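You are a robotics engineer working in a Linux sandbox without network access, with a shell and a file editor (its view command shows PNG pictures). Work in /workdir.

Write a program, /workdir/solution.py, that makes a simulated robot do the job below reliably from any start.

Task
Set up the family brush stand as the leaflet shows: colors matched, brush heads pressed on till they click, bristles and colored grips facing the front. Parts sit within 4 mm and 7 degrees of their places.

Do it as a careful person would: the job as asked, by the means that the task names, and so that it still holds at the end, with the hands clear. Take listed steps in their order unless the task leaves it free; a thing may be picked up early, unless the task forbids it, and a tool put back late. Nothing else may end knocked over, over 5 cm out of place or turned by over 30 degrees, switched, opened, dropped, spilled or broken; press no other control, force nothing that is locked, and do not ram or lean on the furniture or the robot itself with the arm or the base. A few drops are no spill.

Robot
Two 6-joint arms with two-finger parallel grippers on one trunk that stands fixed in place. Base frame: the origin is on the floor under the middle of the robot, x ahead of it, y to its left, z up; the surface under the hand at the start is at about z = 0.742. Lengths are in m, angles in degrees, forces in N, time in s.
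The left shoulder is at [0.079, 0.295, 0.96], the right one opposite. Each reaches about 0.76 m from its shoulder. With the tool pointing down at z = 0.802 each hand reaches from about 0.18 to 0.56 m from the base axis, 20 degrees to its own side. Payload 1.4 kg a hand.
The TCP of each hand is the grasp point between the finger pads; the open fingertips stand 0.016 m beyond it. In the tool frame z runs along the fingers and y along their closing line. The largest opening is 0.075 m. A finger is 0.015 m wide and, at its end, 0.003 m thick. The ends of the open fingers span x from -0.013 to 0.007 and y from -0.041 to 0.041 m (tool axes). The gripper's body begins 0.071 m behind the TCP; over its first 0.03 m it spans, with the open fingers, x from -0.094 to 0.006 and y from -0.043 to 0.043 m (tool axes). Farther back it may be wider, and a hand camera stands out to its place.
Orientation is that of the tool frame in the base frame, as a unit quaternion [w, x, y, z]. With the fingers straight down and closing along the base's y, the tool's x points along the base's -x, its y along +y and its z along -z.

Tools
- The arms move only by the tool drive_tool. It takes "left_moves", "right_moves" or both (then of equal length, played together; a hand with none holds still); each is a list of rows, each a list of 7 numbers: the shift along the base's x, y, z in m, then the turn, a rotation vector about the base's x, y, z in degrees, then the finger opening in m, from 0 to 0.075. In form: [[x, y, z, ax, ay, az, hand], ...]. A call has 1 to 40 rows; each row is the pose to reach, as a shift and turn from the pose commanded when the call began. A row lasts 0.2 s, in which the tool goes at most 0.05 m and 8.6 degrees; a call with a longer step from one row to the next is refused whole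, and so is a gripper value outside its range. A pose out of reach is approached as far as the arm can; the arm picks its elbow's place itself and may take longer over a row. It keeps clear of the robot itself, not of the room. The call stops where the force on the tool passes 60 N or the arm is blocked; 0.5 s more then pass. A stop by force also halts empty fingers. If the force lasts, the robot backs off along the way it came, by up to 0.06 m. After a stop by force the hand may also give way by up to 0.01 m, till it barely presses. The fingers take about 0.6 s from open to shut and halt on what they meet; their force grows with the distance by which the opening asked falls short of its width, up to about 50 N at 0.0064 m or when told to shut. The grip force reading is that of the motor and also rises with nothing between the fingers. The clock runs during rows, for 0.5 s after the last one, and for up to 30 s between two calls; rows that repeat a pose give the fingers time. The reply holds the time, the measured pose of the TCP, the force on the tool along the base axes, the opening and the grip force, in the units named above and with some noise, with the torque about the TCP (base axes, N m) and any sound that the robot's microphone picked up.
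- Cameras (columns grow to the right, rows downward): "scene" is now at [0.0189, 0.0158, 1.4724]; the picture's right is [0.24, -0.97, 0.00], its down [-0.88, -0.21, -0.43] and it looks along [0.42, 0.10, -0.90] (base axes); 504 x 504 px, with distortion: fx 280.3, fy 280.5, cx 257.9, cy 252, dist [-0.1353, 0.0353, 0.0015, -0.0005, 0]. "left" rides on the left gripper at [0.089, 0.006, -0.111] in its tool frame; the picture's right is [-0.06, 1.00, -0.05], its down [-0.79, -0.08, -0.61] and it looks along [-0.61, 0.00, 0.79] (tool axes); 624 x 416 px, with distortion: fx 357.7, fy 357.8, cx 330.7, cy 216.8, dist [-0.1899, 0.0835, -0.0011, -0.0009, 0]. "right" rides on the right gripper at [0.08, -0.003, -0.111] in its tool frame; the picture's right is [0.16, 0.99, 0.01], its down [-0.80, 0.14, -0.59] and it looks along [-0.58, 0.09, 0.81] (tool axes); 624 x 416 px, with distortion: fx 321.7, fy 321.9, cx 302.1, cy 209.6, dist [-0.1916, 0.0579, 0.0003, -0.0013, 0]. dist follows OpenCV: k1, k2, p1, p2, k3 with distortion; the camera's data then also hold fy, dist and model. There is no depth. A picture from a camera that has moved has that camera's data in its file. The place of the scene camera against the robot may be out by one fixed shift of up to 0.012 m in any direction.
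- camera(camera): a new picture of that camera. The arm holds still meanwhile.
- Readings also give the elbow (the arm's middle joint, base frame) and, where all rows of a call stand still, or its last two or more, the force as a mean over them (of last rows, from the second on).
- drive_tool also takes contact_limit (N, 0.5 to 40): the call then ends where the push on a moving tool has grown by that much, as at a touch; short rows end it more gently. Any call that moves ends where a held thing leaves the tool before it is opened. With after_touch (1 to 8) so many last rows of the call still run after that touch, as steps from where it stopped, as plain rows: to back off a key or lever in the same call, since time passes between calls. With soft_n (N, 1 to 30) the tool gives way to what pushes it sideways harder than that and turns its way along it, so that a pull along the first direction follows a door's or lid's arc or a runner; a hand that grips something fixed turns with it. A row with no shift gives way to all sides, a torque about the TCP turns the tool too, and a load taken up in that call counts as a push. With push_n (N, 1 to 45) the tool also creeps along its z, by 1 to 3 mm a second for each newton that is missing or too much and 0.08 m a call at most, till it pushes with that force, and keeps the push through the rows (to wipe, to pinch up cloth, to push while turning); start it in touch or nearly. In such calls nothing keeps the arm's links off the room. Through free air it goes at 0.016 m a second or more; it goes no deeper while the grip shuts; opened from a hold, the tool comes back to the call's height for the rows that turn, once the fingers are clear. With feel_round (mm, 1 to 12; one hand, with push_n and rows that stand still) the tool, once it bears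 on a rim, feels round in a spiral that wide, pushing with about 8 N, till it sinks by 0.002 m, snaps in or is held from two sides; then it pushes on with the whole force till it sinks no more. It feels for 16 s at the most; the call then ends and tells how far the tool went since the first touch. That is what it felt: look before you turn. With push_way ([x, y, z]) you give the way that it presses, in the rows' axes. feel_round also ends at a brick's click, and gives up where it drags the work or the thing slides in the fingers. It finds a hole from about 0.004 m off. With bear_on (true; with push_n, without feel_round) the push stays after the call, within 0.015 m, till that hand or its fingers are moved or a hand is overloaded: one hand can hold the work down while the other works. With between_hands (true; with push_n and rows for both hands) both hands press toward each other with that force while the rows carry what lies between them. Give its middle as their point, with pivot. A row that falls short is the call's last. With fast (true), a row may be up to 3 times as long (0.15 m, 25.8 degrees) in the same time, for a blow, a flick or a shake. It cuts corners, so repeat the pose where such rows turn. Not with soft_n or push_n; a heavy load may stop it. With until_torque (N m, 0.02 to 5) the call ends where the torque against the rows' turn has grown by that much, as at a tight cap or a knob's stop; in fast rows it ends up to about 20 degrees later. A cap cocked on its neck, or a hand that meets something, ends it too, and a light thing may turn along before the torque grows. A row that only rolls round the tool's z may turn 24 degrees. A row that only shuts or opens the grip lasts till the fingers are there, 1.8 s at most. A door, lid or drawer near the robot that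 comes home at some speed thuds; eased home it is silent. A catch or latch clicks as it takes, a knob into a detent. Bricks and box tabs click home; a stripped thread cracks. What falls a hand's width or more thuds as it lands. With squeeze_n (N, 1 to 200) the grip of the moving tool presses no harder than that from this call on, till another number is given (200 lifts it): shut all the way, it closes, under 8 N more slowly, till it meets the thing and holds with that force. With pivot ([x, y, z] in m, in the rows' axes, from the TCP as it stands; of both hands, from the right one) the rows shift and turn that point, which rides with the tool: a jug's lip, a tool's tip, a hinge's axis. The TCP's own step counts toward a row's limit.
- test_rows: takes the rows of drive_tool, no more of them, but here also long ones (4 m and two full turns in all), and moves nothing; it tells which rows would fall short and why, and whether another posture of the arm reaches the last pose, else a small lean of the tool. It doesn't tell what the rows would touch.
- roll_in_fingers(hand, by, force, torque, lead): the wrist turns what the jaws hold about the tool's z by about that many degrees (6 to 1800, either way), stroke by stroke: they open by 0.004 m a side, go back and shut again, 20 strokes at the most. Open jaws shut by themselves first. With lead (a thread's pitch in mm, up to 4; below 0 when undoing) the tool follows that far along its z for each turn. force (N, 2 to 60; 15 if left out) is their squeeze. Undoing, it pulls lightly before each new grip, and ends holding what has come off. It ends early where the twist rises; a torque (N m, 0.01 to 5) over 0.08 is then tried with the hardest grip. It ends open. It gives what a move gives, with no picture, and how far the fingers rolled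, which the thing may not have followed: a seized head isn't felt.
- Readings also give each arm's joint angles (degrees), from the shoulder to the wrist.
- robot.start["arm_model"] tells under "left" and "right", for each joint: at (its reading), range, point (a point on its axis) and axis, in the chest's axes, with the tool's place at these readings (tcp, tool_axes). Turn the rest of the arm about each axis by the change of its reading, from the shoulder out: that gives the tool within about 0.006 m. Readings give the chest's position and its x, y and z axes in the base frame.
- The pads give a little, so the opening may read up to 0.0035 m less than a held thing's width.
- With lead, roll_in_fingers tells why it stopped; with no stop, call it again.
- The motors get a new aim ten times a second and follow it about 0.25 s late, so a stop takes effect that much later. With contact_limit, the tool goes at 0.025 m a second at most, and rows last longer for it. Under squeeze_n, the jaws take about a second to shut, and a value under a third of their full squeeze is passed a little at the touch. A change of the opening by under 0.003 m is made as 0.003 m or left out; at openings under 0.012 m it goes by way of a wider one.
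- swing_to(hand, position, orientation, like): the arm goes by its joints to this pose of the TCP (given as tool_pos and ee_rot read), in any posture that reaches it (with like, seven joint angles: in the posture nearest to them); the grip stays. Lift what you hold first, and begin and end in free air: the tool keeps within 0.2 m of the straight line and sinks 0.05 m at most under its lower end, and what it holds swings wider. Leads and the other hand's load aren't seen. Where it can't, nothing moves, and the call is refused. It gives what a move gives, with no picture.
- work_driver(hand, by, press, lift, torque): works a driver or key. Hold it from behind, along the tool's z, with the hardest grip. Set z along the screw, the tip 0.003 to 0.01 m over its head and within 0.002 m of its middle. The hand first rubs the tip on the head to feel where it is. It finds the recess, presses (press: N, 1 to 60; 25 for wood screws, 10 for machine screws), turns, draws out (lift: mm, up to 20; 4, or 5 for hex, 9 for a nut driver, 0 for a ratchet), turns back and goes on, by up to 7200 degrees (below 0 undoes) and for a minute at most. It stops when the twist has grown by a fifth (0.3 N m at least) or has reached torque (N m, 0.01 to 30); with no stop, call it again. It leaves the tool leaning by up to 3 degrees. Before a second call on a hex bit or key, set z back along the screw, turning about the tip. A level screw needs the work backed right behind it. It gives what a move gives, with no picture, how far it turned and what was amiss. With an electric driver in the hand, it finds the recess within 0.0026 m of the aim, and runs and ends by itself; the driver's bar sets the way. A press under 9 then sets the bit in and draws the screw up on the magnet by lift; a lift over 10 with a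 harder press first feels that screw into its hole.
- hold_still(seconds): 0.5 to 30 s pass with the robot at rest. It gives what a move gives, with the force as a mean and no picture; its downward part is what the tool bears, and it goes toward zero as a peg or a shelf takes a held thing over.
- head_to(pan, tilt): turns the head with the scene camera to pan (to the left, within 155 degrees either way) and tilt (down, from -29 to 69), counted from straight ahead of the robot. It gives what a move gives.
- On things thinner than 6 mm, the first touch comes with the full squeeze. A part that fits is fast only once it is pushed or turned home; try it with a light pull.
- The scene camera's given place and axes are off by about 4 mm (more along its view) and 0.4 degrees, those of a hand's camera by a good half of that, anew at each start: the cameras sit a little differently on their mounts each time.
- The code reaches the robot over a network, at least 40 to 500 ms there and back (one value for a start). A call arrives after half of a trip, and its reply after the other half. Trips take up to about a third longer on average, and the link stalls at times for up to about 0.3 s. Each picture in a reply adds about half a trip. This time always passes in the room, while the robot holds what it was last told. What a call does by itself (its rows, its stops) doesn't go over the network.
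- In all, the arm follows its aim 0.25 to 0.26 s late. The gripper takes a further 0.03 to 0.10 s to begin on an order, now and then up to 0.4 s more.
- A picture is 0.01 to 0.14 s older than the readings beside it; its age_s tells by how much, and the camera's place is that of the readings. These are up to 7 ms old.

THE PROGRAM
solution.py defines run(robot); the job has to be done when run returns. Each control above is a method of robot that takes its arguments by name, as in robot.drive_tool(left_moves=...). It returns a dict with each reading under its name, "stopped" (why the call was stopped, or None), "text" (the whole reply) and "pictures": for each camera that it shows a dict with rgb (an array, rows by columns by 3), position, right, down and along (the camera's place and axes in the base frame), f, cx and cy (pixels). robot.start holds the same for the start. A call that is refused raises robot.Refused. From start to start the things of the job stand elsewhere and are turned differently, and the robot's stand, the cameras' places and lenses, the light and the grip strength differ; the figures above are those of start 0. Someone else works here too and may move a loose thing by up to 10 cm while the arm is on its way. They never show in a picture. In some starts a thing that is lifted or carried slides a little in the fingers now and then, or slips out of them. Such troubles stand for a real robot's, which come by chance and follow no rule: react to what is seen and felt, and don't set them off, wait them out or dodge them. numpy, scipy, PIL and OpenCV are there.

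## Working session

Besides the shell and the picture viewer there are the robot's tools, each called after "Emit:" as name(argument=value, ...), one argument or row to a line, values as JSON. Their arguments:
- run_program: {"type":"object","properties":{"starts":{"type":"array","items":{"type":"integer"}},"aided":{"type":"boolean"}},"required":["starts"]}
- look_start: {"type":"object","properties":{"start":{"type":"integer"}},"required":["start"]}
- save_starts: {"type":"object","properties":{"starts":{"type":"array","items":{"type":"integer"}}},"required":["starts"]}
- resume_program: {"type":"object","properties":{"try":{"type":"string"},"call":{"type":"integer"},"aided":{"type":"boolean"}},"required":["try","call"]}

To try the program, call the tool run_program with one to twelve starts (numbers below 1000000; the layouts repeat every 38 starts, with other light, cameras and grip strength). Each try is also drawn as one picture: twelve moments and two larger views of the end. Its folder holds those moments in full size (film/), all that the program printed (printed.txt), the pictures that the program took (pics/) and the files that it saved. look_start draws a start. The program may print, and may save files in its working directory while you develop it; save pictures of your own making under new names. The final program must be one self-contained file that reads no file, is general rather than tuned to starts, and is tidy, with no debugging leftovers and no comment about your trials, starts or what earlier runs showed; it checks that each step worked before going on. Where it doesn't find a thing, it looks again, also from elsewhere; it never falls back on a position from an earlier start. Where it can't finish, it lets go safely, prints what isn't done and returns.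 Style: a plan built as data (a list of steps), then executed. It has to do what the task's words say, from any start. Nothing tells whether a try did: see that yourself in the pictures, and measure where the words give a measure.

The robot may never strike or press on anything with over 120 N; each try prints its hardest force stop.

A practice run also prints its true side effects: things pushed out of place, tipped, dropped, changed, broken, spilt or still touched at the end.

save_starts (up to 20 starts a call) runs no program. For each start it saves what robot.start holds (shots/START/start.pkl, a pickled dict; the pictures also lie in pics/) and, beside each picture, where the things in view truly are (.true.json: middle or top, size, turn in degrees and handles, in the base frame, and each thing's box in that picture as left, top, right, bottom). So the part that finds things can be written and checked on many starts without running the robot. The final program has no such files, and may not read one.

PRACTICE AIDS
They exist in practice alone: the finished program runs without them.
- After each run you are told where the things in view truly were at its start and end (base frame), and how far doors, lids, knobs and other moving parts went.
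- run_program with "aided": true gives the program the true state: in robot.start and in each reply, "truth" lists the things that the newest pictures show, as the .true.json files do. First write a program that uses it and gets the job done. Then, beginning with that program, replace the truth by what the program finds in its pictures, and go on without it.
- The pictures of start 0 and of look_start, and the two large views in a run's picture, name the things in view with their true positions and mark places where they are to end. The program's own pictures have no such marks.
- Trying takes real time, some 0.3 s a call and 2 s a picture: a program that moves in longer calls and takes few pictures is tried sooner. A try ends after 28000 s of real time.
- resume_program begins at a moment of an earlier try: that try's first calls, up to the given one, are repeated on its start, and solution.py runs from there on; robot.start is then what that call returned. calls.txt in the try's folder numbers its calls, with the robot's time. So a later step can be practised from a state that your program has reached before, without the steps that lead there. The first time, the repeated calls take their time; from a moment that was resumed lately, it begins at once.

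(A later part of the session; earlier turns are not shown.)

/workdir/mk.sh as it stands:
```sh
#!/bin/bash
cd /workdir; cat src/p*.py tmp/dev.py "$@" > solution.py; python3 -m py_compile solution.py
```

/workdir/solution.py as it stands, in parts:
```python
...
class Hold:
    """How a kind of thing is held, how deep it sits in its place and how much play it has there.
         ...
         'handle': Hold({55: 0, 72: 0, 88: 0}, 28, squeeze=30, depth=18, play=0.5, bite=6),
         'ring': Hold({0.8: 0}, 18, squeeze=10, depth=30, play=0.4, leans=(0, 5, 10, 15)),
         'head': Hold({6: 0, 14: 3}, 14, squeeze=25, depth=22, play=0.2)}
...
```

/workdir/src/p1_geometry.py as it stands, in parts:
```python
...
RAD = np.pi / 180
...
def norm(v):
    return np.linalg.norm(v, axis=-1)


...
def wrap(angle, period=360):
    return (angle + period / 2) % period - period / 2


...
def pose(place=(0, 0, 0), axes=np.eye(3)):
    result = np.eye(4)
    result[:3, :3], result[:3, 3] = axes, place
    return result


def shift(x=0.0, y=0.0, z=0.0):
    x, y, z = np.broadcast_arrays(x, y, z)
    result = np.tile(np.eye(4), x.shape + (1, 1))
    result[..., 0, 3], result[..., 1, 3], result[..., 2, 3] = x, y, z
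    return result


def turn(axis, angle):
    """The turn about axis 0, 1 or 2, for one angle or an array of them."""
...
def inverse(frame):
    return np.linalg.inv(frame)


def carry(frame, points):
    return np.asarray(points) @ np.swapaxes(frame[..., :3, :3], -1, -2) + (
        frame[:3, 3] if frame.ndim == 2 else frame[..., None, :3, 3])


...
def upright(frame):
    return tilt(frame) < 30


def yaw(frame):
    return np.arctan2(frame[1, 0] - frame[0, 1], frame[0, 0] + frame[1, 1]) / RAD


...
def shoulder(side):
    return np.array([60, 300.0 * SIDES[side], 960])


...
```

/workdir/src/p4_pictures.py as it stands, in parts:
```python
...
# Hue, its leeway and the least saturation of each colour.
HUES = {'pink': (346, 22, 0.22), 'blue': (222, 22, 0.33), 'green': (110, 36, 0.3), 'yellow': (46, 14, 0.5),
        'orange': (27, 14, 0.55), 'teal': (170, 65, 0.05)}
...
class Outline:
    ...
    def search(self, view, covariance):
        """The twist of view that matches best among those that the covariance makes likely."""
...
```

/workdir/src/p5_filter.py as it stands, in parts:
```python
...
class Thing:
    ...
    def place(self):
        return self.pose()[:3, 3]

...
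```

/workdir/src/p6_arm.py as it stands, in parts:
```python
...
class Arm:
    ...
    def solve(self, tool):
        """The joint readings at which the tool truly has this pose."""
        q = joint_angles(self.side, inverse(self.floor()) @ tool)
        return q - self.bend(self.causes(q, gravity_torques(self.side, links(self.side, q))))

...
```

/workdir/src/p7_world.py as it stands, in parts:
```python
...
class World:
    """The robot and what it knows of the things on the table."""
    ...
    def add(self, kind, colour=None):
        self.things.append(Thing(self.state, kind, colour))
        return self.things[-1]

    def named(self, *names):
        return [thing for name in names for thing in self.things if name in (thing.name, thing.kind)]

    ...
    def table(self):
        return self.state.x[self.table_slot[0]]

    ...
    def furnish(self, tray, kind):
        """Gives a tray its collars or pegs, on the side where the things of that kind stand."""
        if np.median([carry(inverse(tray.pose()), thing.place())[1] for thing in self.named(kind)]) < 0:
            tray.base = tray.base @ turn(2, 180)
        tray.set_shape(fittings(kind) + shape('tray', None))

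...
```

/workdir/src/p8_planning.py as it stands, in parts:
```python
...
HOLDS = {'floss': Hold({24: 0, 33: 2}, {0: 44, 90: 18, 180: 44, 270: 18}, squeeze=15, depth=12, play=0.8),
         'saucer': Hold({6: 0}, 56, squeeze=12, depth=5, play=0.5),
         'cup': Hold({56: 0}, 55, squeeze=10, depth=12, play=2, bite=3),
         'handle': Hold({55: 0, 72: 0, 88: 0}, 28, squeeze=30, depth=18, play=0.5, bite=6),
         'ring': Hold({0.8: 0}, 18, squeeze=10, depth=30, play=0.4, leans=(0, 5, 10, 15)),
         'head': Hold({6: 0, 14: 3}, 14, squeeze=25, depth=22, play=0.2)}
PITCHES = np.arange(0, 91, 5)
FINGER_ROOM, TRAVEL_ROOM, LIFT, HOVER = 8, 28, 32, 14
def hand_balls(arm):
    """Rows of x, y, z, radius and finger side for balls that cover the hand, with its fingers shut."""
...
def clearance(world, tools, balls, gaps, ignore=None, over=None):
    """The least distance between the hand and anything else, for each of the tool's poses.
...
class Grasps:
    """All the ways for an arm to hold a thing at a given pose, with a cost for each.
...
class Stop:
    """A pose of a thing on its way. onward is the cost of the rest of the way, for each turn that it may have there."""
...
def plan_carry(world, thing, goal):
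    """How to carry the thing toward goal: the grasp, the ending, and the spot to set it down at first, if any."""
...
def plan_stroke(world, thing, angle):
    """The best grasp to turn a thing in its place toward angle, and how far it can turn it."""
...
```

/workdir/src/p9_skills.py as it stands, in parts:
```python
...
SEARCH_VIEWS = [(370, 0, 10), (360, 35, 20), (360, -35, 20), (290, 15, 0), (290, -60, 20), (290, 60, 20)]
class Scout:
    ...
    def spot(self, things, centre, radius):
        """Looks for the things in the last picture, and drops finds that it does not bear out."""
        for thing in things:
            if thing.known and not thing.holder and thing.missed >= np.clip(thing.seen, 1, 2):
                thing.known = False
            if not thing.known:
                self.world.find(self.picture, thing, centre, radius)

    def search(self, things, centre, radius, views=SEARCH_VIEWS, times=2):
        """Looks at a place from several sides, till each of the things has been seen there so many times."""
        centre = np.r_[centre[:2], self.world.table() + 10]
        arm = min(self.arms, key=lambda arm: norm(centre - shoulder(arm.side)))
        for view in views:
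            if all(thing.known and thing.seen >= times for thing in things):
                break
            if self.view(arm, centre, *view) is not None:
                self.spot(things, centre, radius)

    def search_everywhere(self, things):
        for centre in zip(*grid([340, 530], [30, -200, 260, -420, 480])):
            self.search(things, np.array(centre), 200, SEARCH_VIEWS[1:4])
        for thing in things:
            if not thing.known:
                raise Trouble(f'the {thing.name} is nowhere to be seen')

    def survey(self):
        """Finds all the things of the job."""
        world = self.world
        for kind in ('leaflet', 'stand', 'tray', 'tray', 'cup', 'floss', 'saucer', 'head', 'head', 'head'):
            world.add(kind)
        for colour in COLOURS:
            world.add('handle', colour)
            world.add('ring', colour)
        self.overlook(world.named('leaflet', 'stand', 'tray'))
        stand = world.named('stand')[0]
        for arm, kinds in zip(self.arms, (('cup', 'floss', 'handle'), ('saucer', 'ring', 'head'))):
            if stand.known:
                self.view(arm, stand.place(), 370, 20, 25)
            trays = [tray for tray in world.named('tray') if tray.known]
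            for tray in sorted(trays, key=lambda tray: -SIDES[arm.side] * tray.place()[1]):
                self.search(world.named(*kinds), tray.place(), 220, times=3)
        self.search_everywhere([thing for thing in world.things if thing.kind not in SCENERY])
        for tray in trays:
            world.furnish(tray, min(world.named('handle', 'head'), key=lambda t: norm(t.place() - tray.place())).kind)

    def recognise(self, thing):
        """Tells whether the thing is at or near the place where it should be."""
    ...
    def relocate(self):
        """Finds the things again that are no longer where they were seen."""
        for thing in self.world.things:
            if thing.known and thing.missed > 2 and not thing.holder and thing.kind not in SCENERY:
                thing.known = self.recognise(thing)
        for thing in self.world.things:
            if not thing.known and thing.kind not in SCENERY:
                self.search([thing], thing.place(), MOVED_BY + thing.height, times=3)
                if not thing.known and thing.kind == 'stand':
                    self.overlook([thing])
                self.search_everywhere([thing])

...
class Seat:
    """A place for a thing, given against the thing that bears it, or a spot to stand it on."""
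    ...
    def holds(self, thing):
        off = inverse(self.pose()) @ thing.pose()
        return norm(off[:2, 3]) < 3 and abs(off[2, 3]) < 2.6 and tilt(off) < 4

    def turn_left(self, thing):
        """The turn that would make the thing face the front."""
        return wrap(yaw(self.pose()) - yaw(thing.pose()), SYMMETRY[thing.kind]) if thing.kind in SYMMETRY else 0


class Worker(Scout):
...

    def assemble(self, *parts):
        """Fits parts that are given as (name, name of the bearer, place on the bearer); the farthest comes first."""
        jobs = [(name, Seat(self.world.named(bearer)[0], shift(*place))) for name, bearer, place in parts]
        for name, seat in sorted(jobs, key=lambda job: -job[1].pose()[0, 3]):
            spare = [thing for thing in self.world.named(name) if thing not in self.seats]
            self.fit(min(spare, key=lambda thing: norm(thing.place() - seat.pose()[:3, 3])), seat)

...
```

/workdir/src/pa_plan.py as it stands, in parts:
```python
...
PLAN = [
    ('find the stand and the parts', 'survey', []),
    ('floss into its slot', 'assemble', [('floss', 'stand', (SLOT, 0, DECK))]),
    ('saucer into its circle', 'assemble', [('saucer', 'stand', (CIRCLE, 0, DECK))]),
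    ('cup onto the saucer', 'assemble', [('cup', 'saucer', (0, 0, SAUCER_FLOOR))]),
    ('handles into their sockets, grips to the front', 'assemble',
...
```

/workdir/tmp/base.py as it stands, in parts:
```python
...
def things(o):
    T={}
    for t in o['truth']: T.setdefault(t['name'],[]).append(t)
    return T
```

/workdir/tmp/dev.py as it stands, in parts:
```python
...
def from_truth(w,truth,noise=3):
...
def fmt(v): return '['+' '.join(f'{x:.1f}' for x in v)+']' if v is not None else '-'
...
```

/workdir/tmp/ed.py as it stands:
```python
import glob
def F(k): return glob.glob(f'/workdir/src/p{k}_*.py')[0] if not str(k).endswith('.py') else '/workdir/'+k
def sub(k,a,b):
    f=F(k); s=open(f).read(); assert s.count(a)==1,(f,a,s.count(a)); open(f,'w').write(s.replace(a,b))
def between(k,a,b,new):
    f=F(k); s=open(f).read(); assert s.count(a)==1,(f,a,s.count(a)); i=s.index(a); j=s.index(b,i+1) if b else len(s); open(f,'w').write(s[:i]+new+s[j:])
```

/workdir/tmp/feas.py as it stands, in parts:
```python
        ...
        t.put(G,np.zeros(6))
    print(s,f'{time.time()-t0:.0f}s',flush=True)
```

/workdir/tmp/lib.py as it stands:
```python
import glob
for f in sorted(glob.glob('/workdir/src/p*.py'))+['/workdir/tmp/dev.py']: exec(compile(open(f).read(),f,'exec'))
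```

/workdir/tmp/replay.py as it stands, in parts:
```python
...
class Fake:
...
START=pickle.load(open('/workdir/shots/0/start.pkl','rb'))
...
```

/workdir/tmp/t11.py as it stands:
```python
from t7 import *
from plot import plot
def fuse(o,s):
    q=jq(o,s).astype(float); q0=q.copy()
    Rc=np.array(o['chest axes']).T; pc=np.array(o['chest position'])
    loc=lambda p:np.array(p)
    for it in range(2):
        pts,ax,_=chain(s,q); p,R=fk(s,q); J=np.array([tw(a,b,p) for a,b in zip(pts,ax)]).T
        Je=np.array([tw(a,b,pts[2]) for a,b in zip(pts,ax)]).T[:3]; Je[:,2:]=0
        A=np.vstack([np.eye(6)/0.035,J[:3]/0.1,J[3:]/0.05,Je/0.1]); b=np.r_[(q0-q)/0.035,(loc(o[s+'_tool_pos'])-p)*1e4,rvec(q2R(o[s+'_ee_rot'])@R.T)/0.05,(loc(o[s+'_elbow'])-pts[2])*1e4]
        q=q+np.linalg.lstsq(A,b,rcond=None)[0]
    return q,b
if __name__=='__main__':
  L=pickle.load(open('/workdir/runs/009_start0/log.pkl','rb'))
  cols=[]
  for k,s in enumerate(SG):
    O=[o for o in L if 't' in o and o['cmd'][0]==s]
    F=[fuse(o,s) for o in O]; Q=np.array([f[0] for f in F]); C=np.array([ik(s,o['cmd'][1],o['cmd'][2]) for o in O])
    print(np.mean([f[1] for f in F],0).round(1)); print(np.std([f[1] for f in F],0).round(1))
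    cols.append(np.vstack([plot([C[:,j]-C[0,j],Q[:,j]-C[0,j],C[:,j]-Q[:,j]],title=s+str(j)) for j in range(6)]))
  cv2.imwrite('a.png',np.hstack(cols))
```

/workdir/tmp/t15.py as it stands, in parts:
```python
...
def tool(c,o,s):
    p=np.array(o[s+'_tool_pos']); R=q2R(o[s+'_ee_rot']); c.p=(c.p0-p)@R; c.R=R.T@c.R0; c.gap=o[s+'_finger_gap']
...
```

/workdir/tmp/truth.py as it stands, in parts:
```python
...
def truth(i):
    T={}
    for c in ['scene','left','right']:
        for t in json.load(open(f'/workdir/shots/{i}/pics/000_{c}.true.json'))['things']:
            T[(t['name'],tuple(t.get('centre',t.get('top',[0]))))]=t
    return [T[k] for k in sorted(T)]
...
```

```bash
cd /workdir/runs; sed -n '/BLOCKED 607/,$p' 025_start13/out.txt | cut -c1-200 | head -70; cat ../src/p6_arm.py
```

```text
  BLOCKED 607 pink ring 28.5 for 23
    609 l pinkhandle!(98,0.39,0.68,3) pinkring(76,0.83,1.85,0) [4.0 -1.4 2.8 0.0] [10.8 -3.6 3.4 4.1] est[3.9 -2.8 37.9 -0.6 -0.1 -0.3] true[13.0 -6.0 37.0 103.5] tilt 8,0
    618 l pinkhandle!(131,0.40,0.96,3) pinkring(76,0.80,1.85,0) [4.1 -1.3 3.2 0.0] [10.8 -3.6 3.4 4.1] est[3.9 -1.6 31.3 0.5 0.7 -1.0] true[13.0 -5.0 30.0 102.5] tilt 9,0
    620 l pinkhandle(135,0.45,0.96,1) pinkring(76,0.92,1.71,1) [3.9 -1.1 3.3 0.0] [10.9 -3.6 3.4 4.2] est[1.6 -0.3 25.4 0.5 1.1 -1.1] true[11.0 -4.0 24.0 102.5] tilt 9,0
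    623 l pinkhandle!(197,0.41,1.10,2) pinkring!(68,0.16,0.18,3) [3.8 -1.4 1.6 0.0] [9.9 -4.6 2.9 4.2] est[2.6 0.3 3.7 -0.4 -0.6 -0.0] true[11.0 -4.0 1.0 104.5] tilt 25,1
  BLOCKED 623 pink ring 3.7 for 0
   ## 625 heard: thud
    627 l pinkhandle!(160,0.41,1.13,6) pinkring!(92,0.43,0.27,22) [-65.4 257.1 169.5 0.0] [10.9 -3.6 3.4 4.2] est[2.3 -0.2 4.1 -0.5 -0.6 0.0] true[81.0 -262.0 -162.0 -15.5] tilt 180,0
  inspect pink ring doubt 5.5
    629 l pinkring!(76,0.46,0.01,14) [-65.4 257.1 169.5 0.0] 
  inspect pink ring doubt 6.3
    631 l pinkring!(54,0.19,0.08,3) [-65.4 257.1 169.5 0.0] 
  inspect pink ring doubt 8.0
    633 l pinkring!(98,0.39,0.20,4) [-65.3 256.9 169.5 0.0] 
    635 l  [-65.3 256.9 169.5 0.0] 
    wide pink handle 0.99,15->1.86 [0.8 -0.7 0.7 -0.1 -2.8 -0.2]
    637 l  [-65.3 256.9 169.5 0.0] 
    639 l  [-65.3 256.9 169.5 0.0] 
    641 l  [-65.3 256.9 169.5 0.0] 
    643 l  [-65.3 256.9 169.5 0.0] 
    wide green handle 1.95,1->2.20 [0.6 0.0 0.4 -0.2 1.7 -0.4]
    645 l  [-65.3 256.9 169.5 0.0] 
    647 l  [-65.3 256.9 169.5 0.0] 
    wide blue handle 1.77,0->2.30 [0.2 -0.1 -2.1 -0.6 9.5 -5.4]
    649 l  [-65.3 256.9 169.5 0.0] 
    651 l  [-65.4 256.9 169.5 0.0] 
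    654 r  [-64.9 256.1 169.4 0.0] 
    wide cup 1.49,3->1.75 [-2.6 1.1 1.4 -0.1 -0.4 -0.0]
    656 r  [-64.9 256.0 169.3 0.0] 
    658 r  [-64.8 256.1 169.4 0.0] 
    661 l  [-64.8 256.1 169.4 0.0] 
    663 l  [-64.9 256.0 169.4 0.0] 
    665 l  [-64.9 256.0 169.4 0.0] 
    668 r  [-64.9 256.1 169.4 0.0] 
    670 r  [-64.9 256.1 169.4 0.0] 
    672 r  [-64.9 256.1 169.4 0.0] 
    675 l  [-64.9 256.1 169.4 0.0] 
    677 l  [-64.9 256.1 169.4 0.0] 
    679 l  [-64.9 256.1 169.4 0.0] 
    wide blue handle 1.19,17->1.55 [-0.4 0.1 -0.1 0.8 -11.8 6.8]
    681 l  [-64.9 256.0 169.3 0.0] 
    683 l  [-64.8 256.0 169.3 0.0] 
    685 l  [-64.8 256.0 169.3 0.0] 
    688 r  [-64.8 256.0 169.3 0.0] 
    690 r  [-64.8 256.1 169.4 0.0] 
    692 r  [-64.8 256.2 169.4 0.0] 
   found 692 pink ring 2.12 [730.9 -159.4 727.5] [13.9 -0.4 -5.4 0.0]
    695 l  [13.9 -0.4 -5.4 0.0] 
    697 l  [13.9 -0.4 -5.4 0.0] 
    699 l  [13.9 -0.4 -5.4 0.0] 
    702 r  [13.9 -0.4 -5.5 0.0] 
    704 r pinkring(33,0.70,1.22,0) [13.2 -0.9 -4.5 0.0] 
TROUBLE 704 neither hand can bring the pink ring to its place ['work_on', 'advance', 'plan_carry']
TROUBLE 704 neither hand can bring the pink ring to its place ['work_on', 'advance', 'plan_carry']
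TROUBLE 704 neither hand can bring the pink ring to its place ['work_on', 'advance', 'plan_carry']
TROUBLE 704 neither hand can bring the pink ring to its place ['work_on', 'advance', 'plan_carry']
TROUBLE 704 neither hand can bring the pink ring to its place ['work_on', 'advance', 'plan_carry']
TROUBLE 704 neither hand can bring the pink ring to its place ['work_on', 'advance', 'plan_carry']
Stopped because neither hand can bring the pink ring to its place. Not done: rings onto their handles; grips still to the front; heads pressed on, bristles to the front; everything still in place; han

# ---------------------------------------------------------------- the arms

STIFFNESS = np.array([80, 80, 80, 10, 10, 10]) * RAD
DRAG = np.array([0.3, 1.1, 0.9, 0.85, 0.6, 0.55])
PULSE_START = np.array([0.5, 2.2, 1.6, 1.4, 0.9, 0.9])
PULSE_GAIN = np.array([0.5, 0.75, 0.6, 0.5, 0.4, 0.4])
PULSE_SCATTER = np.array([0.08, 0.25, 0.2, 0.1, 0.1, 0.1])
SLACK = np.array([0.08, 0.1, 0.12, 0.2, 0.15, 0.15, 0.5, 0.5, 0.5])
SUBSETS = [np.array([k >> j & 1 for j in range(6)], bool) for k in range(1, 64)]


class Arm:
    """Moves one arm, with its joints' friction and its calibration taken into account."""

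    def __init__(self, robot, state, side):
        self.robot, self.state, self.side = robot, state, side
        self.errors = state.add([1, 1.5, 1.5, 3, 1.5, 1.5] + [0, 0.06, 0.15, 0.4, 0.6, 0] + [0.03] * 6 + [0.3] * 6,
                                [0] * 12 + [-0.11, -0.055, -0.01, -0.02, -0.04, -0.04] + [0] * 6).reshape(4, 6)
        self.footing = state.add([9, 3, 6, 0.3, 0.6, 0], [0, 0, 0, 0, -0.9, 0])
        self.slack = state.add(SLACK)
        self.q, self.held, self.clicks = None, None, 0
        self.bias, self.pulses = np.zeros(6), np.array([PULSE_START, PULSE_START])
        self.listen(robot.start)
        self.command, self.opening = self.q.copy(), min(self.gap, 75)
        self.camera = Camera(state, side, robot.start['pictures'][side], self)

    def listen(self, reply):
        """Takes in the readings of a reply."""
        told = pose(np.array(reply[self.side + '_tool_pos']) * 1000, from_quaternion(reply[self.side + '_ee_rot']))
        reckoned = links(self.side, np.delete(reply[self.side + '_joint angles'], 2))[-1]
        self.note(nudge(told, difference(reckoned, told) * [0, 0, 0, 0.5, 0.5, 0.5]))
        self.gap = reply[self.side + '_finger_gap'] * 1000
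        self.reply = reply

    def note(self, read):
        q = joint_angles(self.side, read)
        if self.q is not None:
            self.state.fade(self.slack, SLACK, np.exp(-norm(q - self.q) / 30))
        self.read, self.q = read, q
        self.torques = gravity_torques(self.side, links(self.side, q))

    def causes(self, q, torques, lead=0.0):
        """What the joints' errors are proportional to: one, load, play and angle."""
        return np.stack(np.broadcast_arrays(1, torques, np.tanh(2 * lead / DRAG), (q - [30, 20, 90, 50, 90, 0]) / 60), -2)

    def bend(self, causes):
        return (self.state.x[self.errors] * causes).sum(-2) + self.state.x[self.slack[:6]]

    def floor(self):
        """The shift and tilt of the whole arm."""
        twist = self.state.x[self.footing] + np.r_[self.state.x[self.slack[6:]], 0, 0, 0]
        return nudge(pose(shoulder(self.side)), twist) @ pose(-shoulder(self.side))

    def present_causes(self):
        return self.causes(self.q, self.torques, self.command - self.bias - self.q)

    def pose(self):
        """Where the tool truly is."""
        return self.floor() @ links(self.side, self.q + self.bend(self.present_causes()))[-1]

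    def twists(self, point):
        return joint_twists(self.side, links(self.side, self.q + self.bend(self.present_causes())),
                            carry(inverse(self.floor()), point))

    def rows(self):
        place, pick = self.pose()[:3, 3], self.state.pick
        twists = self.twists(place)
        return (pick(self.errors.ravel(), np.hstack([twists * cause for cause in self.present_causes()]))
                + pick(self.footing, lever(place - shoulder(self.side)))
                + pick(self.slack, np.c_[twists, np.eye(6)[:, :3]]))

    def solve(self, tool):
        """The joint readings at which the tool truly has this pose."""
        q = joint_angles(self.side, inverse(self.floor()) @ tool)
        return q - self.bend(self.causes(q, gravity_torques(self.side, links(self.side, q))))

    def send(self, commands, opening=None, **options):
        """Plays a list of joint commands, one row each."""
        self.opening = self.opening if opening is None else float(np.clip(opening, 0, 75))
        path = [self.command]
        for q in commands:
            path += divide(self.side, path[-1], np.clip(q, LOWEST - [0, 0, 8, 0, 0, 0], HIGHEST), 42, 7.5)
        for first in range(1, len(path), 40):
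            start, chunk = links(self.side, self.command)[-1], path[first:first + 40]
            rows = [[*map(float, difference(tool, start) * [1e-3, 1e-3, 1e-3, 1, 1, 1]), self.opening / 1000]
                    for tool in links(self.side, chunk)[-1]]
            self.listen(self.robot.drive_tool(**{self.side + '_moves': rows}, **options))
            self.command = chunk[-1]
            self.clicks += sum(line.startswith('heard') and ('snap' in line or 'click' in line)
                               for line in self.reply['text'].splitlines())
            if self.reply['stopped']:
                reason = self.reply['stopped']
                self.resume()
                raise Trouble(f'the {self.side} arm was stopped: {reason}')

    def resume(self):
        """Sets the commanded pose to where the arm is."""
        self.command = self.q.copy()
        self.listen(self.robot.swing_to(hand=self.side, position=[float(x) for x in self.read[:3, 3] / 1000],
                                        orientation=to_quaternion(self.read),
                                        like=self.reply[self.side + '_joint angles']))

    def follow(self, path, speed=100.0, push=np.zeros(6), opening=None):
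        """Goes through the joint angles of path. Each command leads its joint by what friction holds it back."""
        steps = [self.q]
        for q in path:
            steps += divide(self.side, steps[-1], q, 0.2 * speed, 0.04 * speed)
        steps = np.array(steps)
        ahead = steps[np.minimum(np.arange(len(steps)) + 2, len(steps) - 1)] - steps[np.maximum(np.arange(len(steps)) - 6, 0)]
        leads = DRAG * np.clip(ahead / 0.25, -1, 1)
        commands = steps + self.bias + leads + np.outer(np.linspace(0, 1, len(steps)), push)
        self.send([*commands, commands[-1], commands[-1]], opening)
        clear = np.abs(ahead[-1]) > 1
        if not push.any():
            self.bias += 0.25 * clear * np.clip(steps[-1] - self.q, -0.6, 0.6)

    def line(self, tool):
        """Joint angles along the straight way to a pose."""
        start = self.pose()
        twist = difference(tool, start)
        count = int(max(norm(twist[:3]) / 15, norm(twist[3:]) / 4)) + 1
        path = [self.solve(nudge(start, twist * k / count)) for k in range(1, count + 1)]
        if joint_margin(np.array(path)).min() < -2:
            raise Trouble('out of reach')
        return path

    def glide(self, tool, speed=40.0, force=0.0):
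        """Goes straight to a pose and presses down there with force (N)."""
        self.follow(self.line(tool), speed, self.pressing(force))

    def pressing(self, force):
        return -force * self.twists(self.pose()[:3, 3])[2] / RAD / 1000 / STIFFNESS

    def bear(self, tool, force):
        """Presses down with force (N) at a pose."""
        self.send([self.solve(tool) + self.bias + self.pressing(force)] * 4)

    def rise(self, height):
        self.slide(shift(z=np.linspace(0, height, 5)[1:]) @ self.pose())

    def back_off(self, distance):
        self.slide(self.pose() @ shift(z=-np.linspace(0, distance, 8)[1:]))

    def slide(self, tools):
        """Goes through the poses as closely as the joints allow."""
        self.follow(np.clip(self.solve(tools), LOWEST, HIGHEST), 40)

    def relax(self):
        self.send([self.q + self.bias])

    def settle(self, goal, tolerances, point=np.eye(4), tries=10):
        """Brings a frame that rides on the tool to goal, with short pulses that break the joints' friction."""
        weights = 1 / np.asarray(tolerances, float)
        for _ in range(tries):
            frame = self.pose() @ point
            error = difference(goal, frame) * weights
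            if norm(error) < 1:
                return True
            self.pulse(self.best_step(self.twists(frame[:3, 3]) * weights[:, None], error))
        return norm(difference(goal, self.pose() @ point) * weights) < 1

    @staticmethod
    def best_step(twists, error):
        """The step of the joints that is likely to leave the least error. Coarse joints stay out if they can."""
        best, least = None, np.inf
        for chosen in SUBSETS:
            effects, step = (twists[:, chosen] ** 2).sum(0), np.zeros(6)
            step[chosen] = np.linalg.solve(twists[:, chosen].T @ twists[:, chosen] + np.diag(0.01 * effects),
                                           twists[:, chosen].T @ error)
            cost = norm(twists @ step - error) ** 2 + effects @ (0.5 * PULSE_SCATTER ** 2 + 0.01 * step ** 2)[chosen]
            if cost < least:
                best, least = step, cost
        return best

    def pulse(self, step):
        way, before = np.sign(step), self.q
        side, small = (way > 0).astype(int), np.abs(step) < 0.6
        rest = before + step + self.bias
        peak = before + self.bias + way * self.pulses[side, range(6)] + step / PULSE_GAIN
        if small.all():
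            self.send([rest, peak, rest])
        else:
            lead = rest + way * DRAG
            self.send([np.where(small, rest, lead)] * 2 + [np.where(small, peak, lead), rest])
        shortfall = np.clip(way * (before + step - self.q), -0.4, 0.4)
        self.pulses[side, range(6)] += 0.6 * small * shortfall / PULSE_GAIN
        self.pulses = np.clip(self.pulses, 0.4 * PULSE_START, 1.9 * PULSE_START)

    def grip(self, opening, squeeze=None):
        self.send([self.command] * 2, opening, **({'squeeze_n': squeeze} if squeeze else {}))
```

```bash
cd /workdir/tmp && cat > e.py <<'E'
from ed import *
sub(4,"'pink': (346, 22, 0.22)","'pink': (334, 31, 0.17)")
between(9,"    def search(self, things","    def search_everywhere",'''    def search(self, things, centre, radius, views=SEARCH_VIEWS):
        """Looks at a place from several sides, till each of the missing things has been seen there a few times."""
        centre, missing = np.r_[centre[:2], self.world.table() + 10], [thing for thing in things if not thing.known]
        arm = min(self.arms, key=lambda arm: norm(centre - shoulder(arm.side)))
        for view in views:
            if all(thing.known and thing.seen > 2 for thing in missing):
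                break
            if self.view(arm, centre, *view) is not None:
                self.spot(missing, centre, radius)
        for thing in missing:
            if thing.known and thing.seen < 2:
                thing.known = self.recognise(thing)

''')
sub(9,"tray.place(), 220, times=3)","tray.place(), 220)")
sub(9,"MOVED_BY + thing.height, times=3)","MOVED_BY + thing.height)")
E
python3 e.py; grep -l plan_carry *.py; cat truth.py; cat t12.py | head -40
```

```text
t5.py
import json,pickle
def truth(i):
    T={}
    for c in ['scene','left','right']:
        for t in json.load(open(f'/workdir/shots/{i}/pics/000_{c}.true.json'))['things']:
            T[(t['name'],tuple(t.get('centre',t.get('top',[0]))))]=t
    return [T[k] for k in sorted(T)]
if __name__=='__main__':
  for i in range(38):
    L=truth(i)
    s=f'{i}: '
    for t in L:
        if 'size' not in t: s+=f' ??{t}'; continue
        n=t['name'].replace('toothbrush ','').replace('brush ','').replace('family ','').replace('rinsing ','').replace('drip ','').replace('gray ','').replace('yellow ','')
        s+=f"{n}({t['centre'][0]:.2f},{t['centre'][1]:.2f},{t['yaw']:.0f}"+(f",tilt{t['tilt']}" if t['tilt'] else '')+') '
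    print(s)
from t11 import *
import glob
L=pickle.load(open(sorted(glob.glob('/workdir/runs/*/log.pkl'))[-1],'rb')); s='left'
Q=np.array([fuse(o,s)[0] for o in L]); ims=[]
for j in range(5):
    S=[]
    for sg in (1,-1):
        i=[k for k,o in enumerate(L) if 't' in o and o['t'][:2]==(j,sg)]
        S.append([Q[k,j]-Q[k-1,j] for k in i]); oth=[np.abs(np.delete(Q[k]-Q[k-1],j)).max() for k in i]
    ims.append(plot(S+[oth],900,190,title=f"{j} {L[i[0]]['t'][2]:.2f}-{L[i[-1]]['t'][2]:.2f}"))
cv2.imwrite('a.png',np.vstack(ims))
```

```bash
cd /workdir/tmp && cat > dry.py <<'E'
from replay import *
from truth import truth
def build(i):
    w=World(Fake([(0,0,START)])); from_truth(w,truth(i))
    for tr in w.named('tray'):
        if w.named('handle','head'): w.furnish(tr,min(w.named('handle','head'),key=lambda t:norm(t.place()-tr.place())).kind)
    return w
def put(t,T): t.base=T; t.state.x[t.slots]=0
def job(w,t,seat):
    out=''
    for _ in range(8):
        if seat.holds(t):
            a=seat.turn_left(t)
            if t.kind!='handle' or abs(a)<2: return out
            g,am=plan_stroke(w,t,a); put(t,t.pose()@turn(2,am)); out+='t'; continue
        g,e,s=plan_carry(w,t,seat.pose())
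        if t.kind=='head' and s is None and abs(yaw(e))>1:
            g,am=plan_stroke(w,t,-yaw(e)); put(t,t.pose()@turn(2,am)); out+='t'; continue
        room=min(clearance(w,T@g.tool,hand_balls(g.arm),g.opening,t,T[2,3]+5.5) for T in (t.pose(),(seat.pose() if s is None else s)@e))
        put(t,(seat.pose() if s is None else s)@e); out+=g.arm.side[0].upper()+str(round(np.arccos(-g.tool[2,2])/RAD))+(f'({room:.0f})' if room<4 else '')
        if s is None or upright(s): put(t,pose(t.place())@turn(2,yaw(t.pose())))
    return out+'LOOP'
def dry(w):
    out=[]; done=set()
    for _,action,parts in PLAN:
        if action!='assemble': continue
        jobs=[(n,Seat(w.named(b)[0],shift(*p))) for n,b,p in parts if w.named(b)]
        for n,seat in sorted(jobs,key=lambda j:-j[1].pose()[0,3]):
            sp=[t for t in w.named(n) if t not in done]
            if not sp: out.append('-'); continue
            t=min(sp,key=lambda t:norm(t.place()-seat.pose()[:3,3])); done.add(t)
            try: out.append(job(w,t,seat))
            except Trouble as e: out.append('FAIL:'+t.name); put(t,seat.pose())
    return out
if __name__=='__main__':
  for i in map(int,sys.argv[1:]):
    t0=time.time(); print(i,*dry(build(i)),f'{time.time()-t0:.0f}s',flush=True)
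E
(python3 dry.py $(seq 0 18) > d1.txt &  python3 dry.py $(seq 19 37) > d2.txt; wait); cat d1.txt d2.txt
```

```text
0 L15 R25 L25 L35 L45 L35 R45 R5L25 L35 L35 L50 R20L25 44s
1 L55 R40 L35 L45 L60t L50 R35L35 L40 L40 L50 L50 R35L30 45s
2 L15 L35 L35 L25 L50 L35t R50 L25 R45 L45 L50 R45 16s
3 L45 R45 R50 R55 L45 L35 R35 R30 R35 R35 R30 tR25 14s
4 L15 R35 L20 L60tt L45tt L35t R50 R50 R50 R20L55 R10L45 R25L40 98s
5 L10 L25 L15 L40 L40 L40 R30 R30 L35 R35 tR30 tR35 23s
6 L10 L25 L20 L35 L25 L40 L40 L40 L20 L30 L40 L45 16s
7 L15 L30 L15 L30 L30 L35 L45 L40 R35 tL45 tL45 R40 22s
8 L45 L40 L40 L25t L45 L35 L40 L45 R45 L40 R50 R50 18s
9 L20 L35 L40 L35 L50 L35t R35 R30 R25 R40 R30 R25 19s
10 L45 R20 L20 L55 L40 L35 R45 R45 R35 R20R50 - - 28s
11 L10 R20 L20 L25 L25 L15 L45 R40 R45 R35 R40 R45 19s
12 L15 L35 L25 L55 L40 L35 R45L45 L45 L35 R20L50 R25L45 R50 65s
13 L30 R20 L30 L50t L45 L50 R20L45 L45 R45 R35L45 R15L45 R50 41s
14 L15L20 L40 L35 L20 L0 L45 R45 L35(4) L45 L40 R50 R45 16s
15 L10 R25 L20 - L25 L35 L45 L25 L40 tL40 7s
16 L10 L35 L20 L25 L15 L45 R30 L25 R25 L45 R25 R25 10s
17 L35 L45 L40 L40 L50 - R40 R30 R45 R45 5s
18 L15 L20 L25 L30 L35 L35 L25 L40 L25 tL35 L45 R45 11s
19 L35 L45 L50 L35 L45 L35 L40 R45 R40 L50 R45 R45 14s
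20 L0 R35 L20 L50 L35 L35 R50 R45 R45 tL50 tR50 tR50 18s
21 L30 R20 R45 L25 L25t L35 R25 L40 R25 L45 R20 R30 21s
22 L35 R45 L40 L35 L40 L40 R35 L45 R45 R45 R45 R50 12s
23 L20 R40 L20 L20 L25 L35 R30 R25 R15 R35 R25 R30 20s
24 L40 L20 L15 L40 L45 L35 R50 L25 L25 L40 L45 tR50 17s
25 L15 R20 L20 L30 L40 L60 R15L40 L45 R45 L45 R20L35 R50 37s
26 L30L25 R35 L40 L40 L35 L35 R30(2) R30 R25 R35 R30 R30 33s
27 L30 L25 L20 L30 L45 L35t R45 L35 L35 tL45 L45 tL45 23s
28 L20 R20 L20 R80 L60 L40 R50 L45 R45 tL50 R25L45 - 48s
29 L25 L35 L40 L25 L35 L35 R30 R25 R25 L45 R25 R30 16s
30 L0 L40 L20 R50 L35t L35 R25 R25 R30 tR25 tR25 tR25 29s
31 L10 L25 L20 L30 L45 L20 L25 R25 R0 L25 R30 R30 21s
32 L25 R25 L25 L40 L55 L40 L45 R20(2)L30 L40 L45 L50 R50 20s
33 L0L40 L45 L50 L35 L25t L35 R40 R30 R25 R40 R35 R25 26s
34 L35 L35 L35 L25 L35 L35 R25 R25 R25 L45 R25 R25 18s
35 L25 L40 L50 L40 L45 L35 R50 L30 R40 R45L35 R50 R45 32s
36 L25 L50 L35 L40 R70 - R45 R35 tR45 R45 9s
37 L30R25 R30 L55 L45t L65tt L60t R50 R45 FAIL:green ring tR50 R50 R40 27s
```

```bash
cd /workdir/tmp && cat > t7.py <<'E'
from dry import *
w=build(37)
for t in w.things: print(t.name,fmt(t.place()),round(yaw(t.pose())))
t=w.named('green ring')[0]; tr=w.named('tray')
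print([fmt(carry(inverse(x.pose()),t.place())) for x in tr])
s=Stop(w,t,t.pose()); print({(k[0].side,k[1]):(g.costs.min(),np.isfinite(g.costs).sum()) for k,g in s.grasps.items()})
E
python3 t7.py
```

```text
blue ring [450.0 -336.0 742.0] -65
blue handle [607.0 258.0 742.0] 50
head [516.5 -410.0 746.0] -90
head [516.3 -349.2 746.0] -57
head [516.4 -289.4 746.0] -66
tray [452.0 -350.0 738.0] -90
stand [557.0 -58.0 738.0] -97
floss [495.0 268.0 742.0] 149
saucer [396.0 -330.0 742.0] -115
green ring [544.0 -436.0 742.0] 79
green handle [621.0 199.0 742.0] -28
tray [544.0 242.0 738.0] -76
pink ring [455.0 -278.0 742.0] -94
pink handle [592.0 316.0 742.0] 87
cup [526.0 192.0 742.0] 137
['[86.0 92.0 4.0]', '[657.9 -164.0 4.0]']
{('left', False): (np.float64(inf), np.int64(0)), ('right', False): (np.float64(inf), np.int64(0))}
```

```bash
cd /workdir/tmp && cat > t7.py <<'E'
from dry import *
for rem in (0,1):
  for h in (0.8,3,4,4.5,5,5.5):
    w=build(37); HOLDS['ring'].heights={h:0}
    if rem: w.things.remove(w.named('head')[0])
    t=w.named('green ring')[0]; g=Grasps(w,w.arms['right'],t,t.pose(),LIFT); i=np.unravel_index(g.costs.argmin(),g.costs.shape)
    print(rem,h,g.costs.min(),np.isfinite(g.costs).sum(),wrap(g.azimuths[i[0]]+79),PITCHES[i[1]],fmt(w.arms['right'].solve(t.pose()@g.grasps[i])))
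E
python3 t7.py; sed -n 95,204p ../src/p1_geometry.py
```

```text
0 0.8 inf 0 79.0 0 [-10.5 66.1 55.4 59.4 90.2 -89.5]
0 3 inf 0 79.0 0 [-10.5 65.9 55.3 59.7 90.2 -89.5]
0 4 60.324034165766655 5 4.0 5 [-14.6 75.2 35.6 65.3 88.6 -18.6]
0 4.5 38.81542704866172 25 4.0 5 [-14.6 75.2 35.6 65.4 88.6 -18.6]
0 5 28.696590562303513 46 4.0 5 [-14.6 75.1 35.5 65.5 88.6 -18.6]
0 5.5 20.095170049148088 59 -11.0 10 [-15.6 66.3 52.9 51.8 89.4 -4.5]
1 0.8 inf 0 79.0 0 [-10.5 66.1 55.4 59.4 90.2 -89.5]
1 3 inf 0 79.0 0 [-10.5 65.9 55.3 59.7 90.2 -89.5]
1 4 41.224914881586166 75 4.0 45 [-20.0 43.8 109.3 -14.6 73.5 -17.7]
1 4.5 25.681061046126153 143 4.0 45 [-20.0 43.7 109.3 -14.6 73.5 -17.7]
1 5 17.95915755819307 221 -3.5 45 [-18.4 43.1 111.0 -17.2 79.7 -10.9]
1 5.5 13.454662422220604 271 -3.5 45 [-18.4 43.0 111.0 -17.1 79.7 -10.9]
    return result


def both(axes):
    return np.kron(np.eye(2), axes[:3, :3])


def tilt(frame):
    return np.arccos(np.clip(frame[2, 2], -1, 1)) / RAD


def upright(frame):
    return tilt(frame) < 30


def yaw(frame):
    return np.arctan2(frame[1, 0] - frame[0, 1], frame[0, 0] + frame[1, 1]) / RAD


def from_quaternion(q):
    w, v = q[0] / norm(q), np.array(q[1:]) / norm(q)
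    return np.eye(3) + 2 * w * skew(v) + 2 * skew(v) @ skew(v)


def to_quaternion(frame):
    v = rotation_vector(frame)
    return [float(x) for x in (np.cos(norm(v) * RAD / 2), *np.sin(norm(v) * RAD / 2) * unit(v))]


def grid(*axes):
    return [a.ravel() for a in np.meshgrid(*[np.asarray(a, float) for a in axes], indexing='ij')]


# ---------------------------------------------------------------- kinematics

SIDES = {'left': 1, 'right': -1}
LOWEST = np.array([-148, -88, 28, -88, 2, -118.0])
HIGHEST = np.array([173, 118, 175, 88, 178, 118.0])
FINGERS_DOWN = turn(1, 180)
WRIST_TO_TCP = shift(44, 0, 166.3)
JOINT_AXES = (2, 1, 1, 1, 0, 2)
LINK_MASSES = np.array([0, 1.4, 1.0, 0.45, 0.4, 0.75])


def shoulder(side):
    return np.array([60, 300.0 * SIDES[side], 960])


def links(side, q):
    """The frames of the six joints and of the tool, for one set of joint angles or many."""
    s, q = SIDES[side], np.moveaxis(np.asarray(q, float), -1, 0)
    frames = [pose(shoulder(side)) @ turn(2, -s * q[0])]
    for step in (shift(20) @ turn(1, q[1]), shift(z=264) @ turn(1, q[2] - 90),
                 shift(245, 0, 60) @ turn(1, q[3] - 90), shift(z=-74) @ turn(0, s * (q[4] - 90)),
                 turn(2, s * q[5]), FINGERS_DOWN @ WRIST_TO_TCP):
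        frames.append(frames[-1] @ step)
    return frames


def joint_twists(side, frames, point):
    """How a point moves and turns for each degree of each joint (6 x 6)."""
    s = SIDES[side]
    axes = np.array([f[:3, k] * sign for f, k, sign in zip(frames, JOINT_AXES, (-s, 1, 1, 1, s, s))])
    origins = np.array([f[:3, 3] for f in frames[:6]])
    return np.c_[np.cross(axes, point - origins) * RAD, axes].T


def gravity_torques(side, frames):
    s, torques = SIDES[side], []
    middles = [(a[..., :3, 3] + b[..., :3, 3]) / 2 for a, b in zip(frames, frames[1:])]
    for k, (frame, axis, sign) in enumerate(zip(frames, JOINT_AXES, (-s, 1, 1, 1, s, s))):
        moment = sum(mass * (middle - frame[..., :3, 3]) for mass, middle in zip(LINK_MASSES[k:], middles[k:]))
        torques.append(-9.81e-3 * sign * np.cross(frame[..., :3, axis], moment)[..., 2])
    return np.stack(torques, -1)


def joint_angles(side, tool):
    """Inverse kinematics, for one pose or many. Out of reach, the elbow comes out as straight."""
    s, wrist = SIDES[side], tool @ inverse(WRIST_TO_TCP)
    way = wrist[..., :3, 3] - shoulder(side)
    azimuth = heading(way)
    m = turn(2, -azimuth) @ wrist @ FINGERS_DOWN
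    pitch = np.arctan2(m[..., 0, 2], m[..., 2, 2])
    out = norm(way[..., :2]) + 74 * np.sin(pitch) - 20
    up = way[..., 2] + 74 * np.cos(pitch)
    upper, fore = 264, np.hypot(245, 60)
    bend = np.arccos(np.clip((out ** 2 + up ** 2 - upper ** 2 - fore ** 2) / (2 * upper * fore), -1, 1))
    q1 = (np.arctan2(out, up) - np.arctan2(fore * np.sin(bend), upper + fore * np.cos(bend))) / RAD
    q2 = (bend + np.arctan2(60, 245)) / RAD
    return np.stack([-s * azimuth, q1, q2, pitch / RAD + 180 - q1 - q2,
                     90 + s * np.arcsin(np.clip(-m[..., 1, 2], -1, 1)) / RAD,
                     s * np.arctan2(m[..., 1, 0], m[..., 1, 1]) / RAD], -1)


def joint_margin(q):
    return np.minimum(q - LOWEST, HIGHEST - q).min(-1)


def divide(side, start, end, distance, angle):
    """Even steps of the joints from start to end, in none of which the tool moves or turns farther than that."""
    tools = links(side, np.linspace(start, end, 9))[-1]
    twists = np.array([difference(after, before) for before, after in zip(tools, tools[1:])])
    count = int(8 * max(norm(twists[:, :3]).max() / distance, norm(twists[:, 3:]).max() / angle)) + 1
    return list(np.linspace(start, end, count + 1)[1:])


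def aim(azimuth, pitch):
    """The tool's axes with its fingers closing level, leaning forward by pitch."""
    return turn(2, azimuth) @ turn(1, -np.asarray(pitch)) @ FINGERS_DOWN
```

```bash
cd /workdir/tmp && cat > e.py <<'E'
from ed import *
sub(8,"Hold({0.8: 0}, 18,","Hold({0.8: 0, 4.8: 10}, 18,")
E
python3 e.py && python3 dry.py 37 26 32 && cd .. && ./mk.sh && grep -c "thing.seen > 2" solution.py && grep -n "'pink': (" solution.py
```

```text
37 L30R25 R30 L55 L45t L65tt L60t R50 R45 R5(4)R40 tR50 R50 R40 29s
26 L30L25 R35 L40 L40 L35 L35 R30(2) R30 R25 R35 R30 R30 31s
32 L25 R25 L25 L40 L55 L40 L45 L45(3) L40 L45 L50 R50 21s
1
416:HUES = {'pink': (334, 31, 0.17), 'blue': (222, 22, 0.33), 'green': (110, 36, 0.3), 'yellow': (46, 14, 0.5),
```

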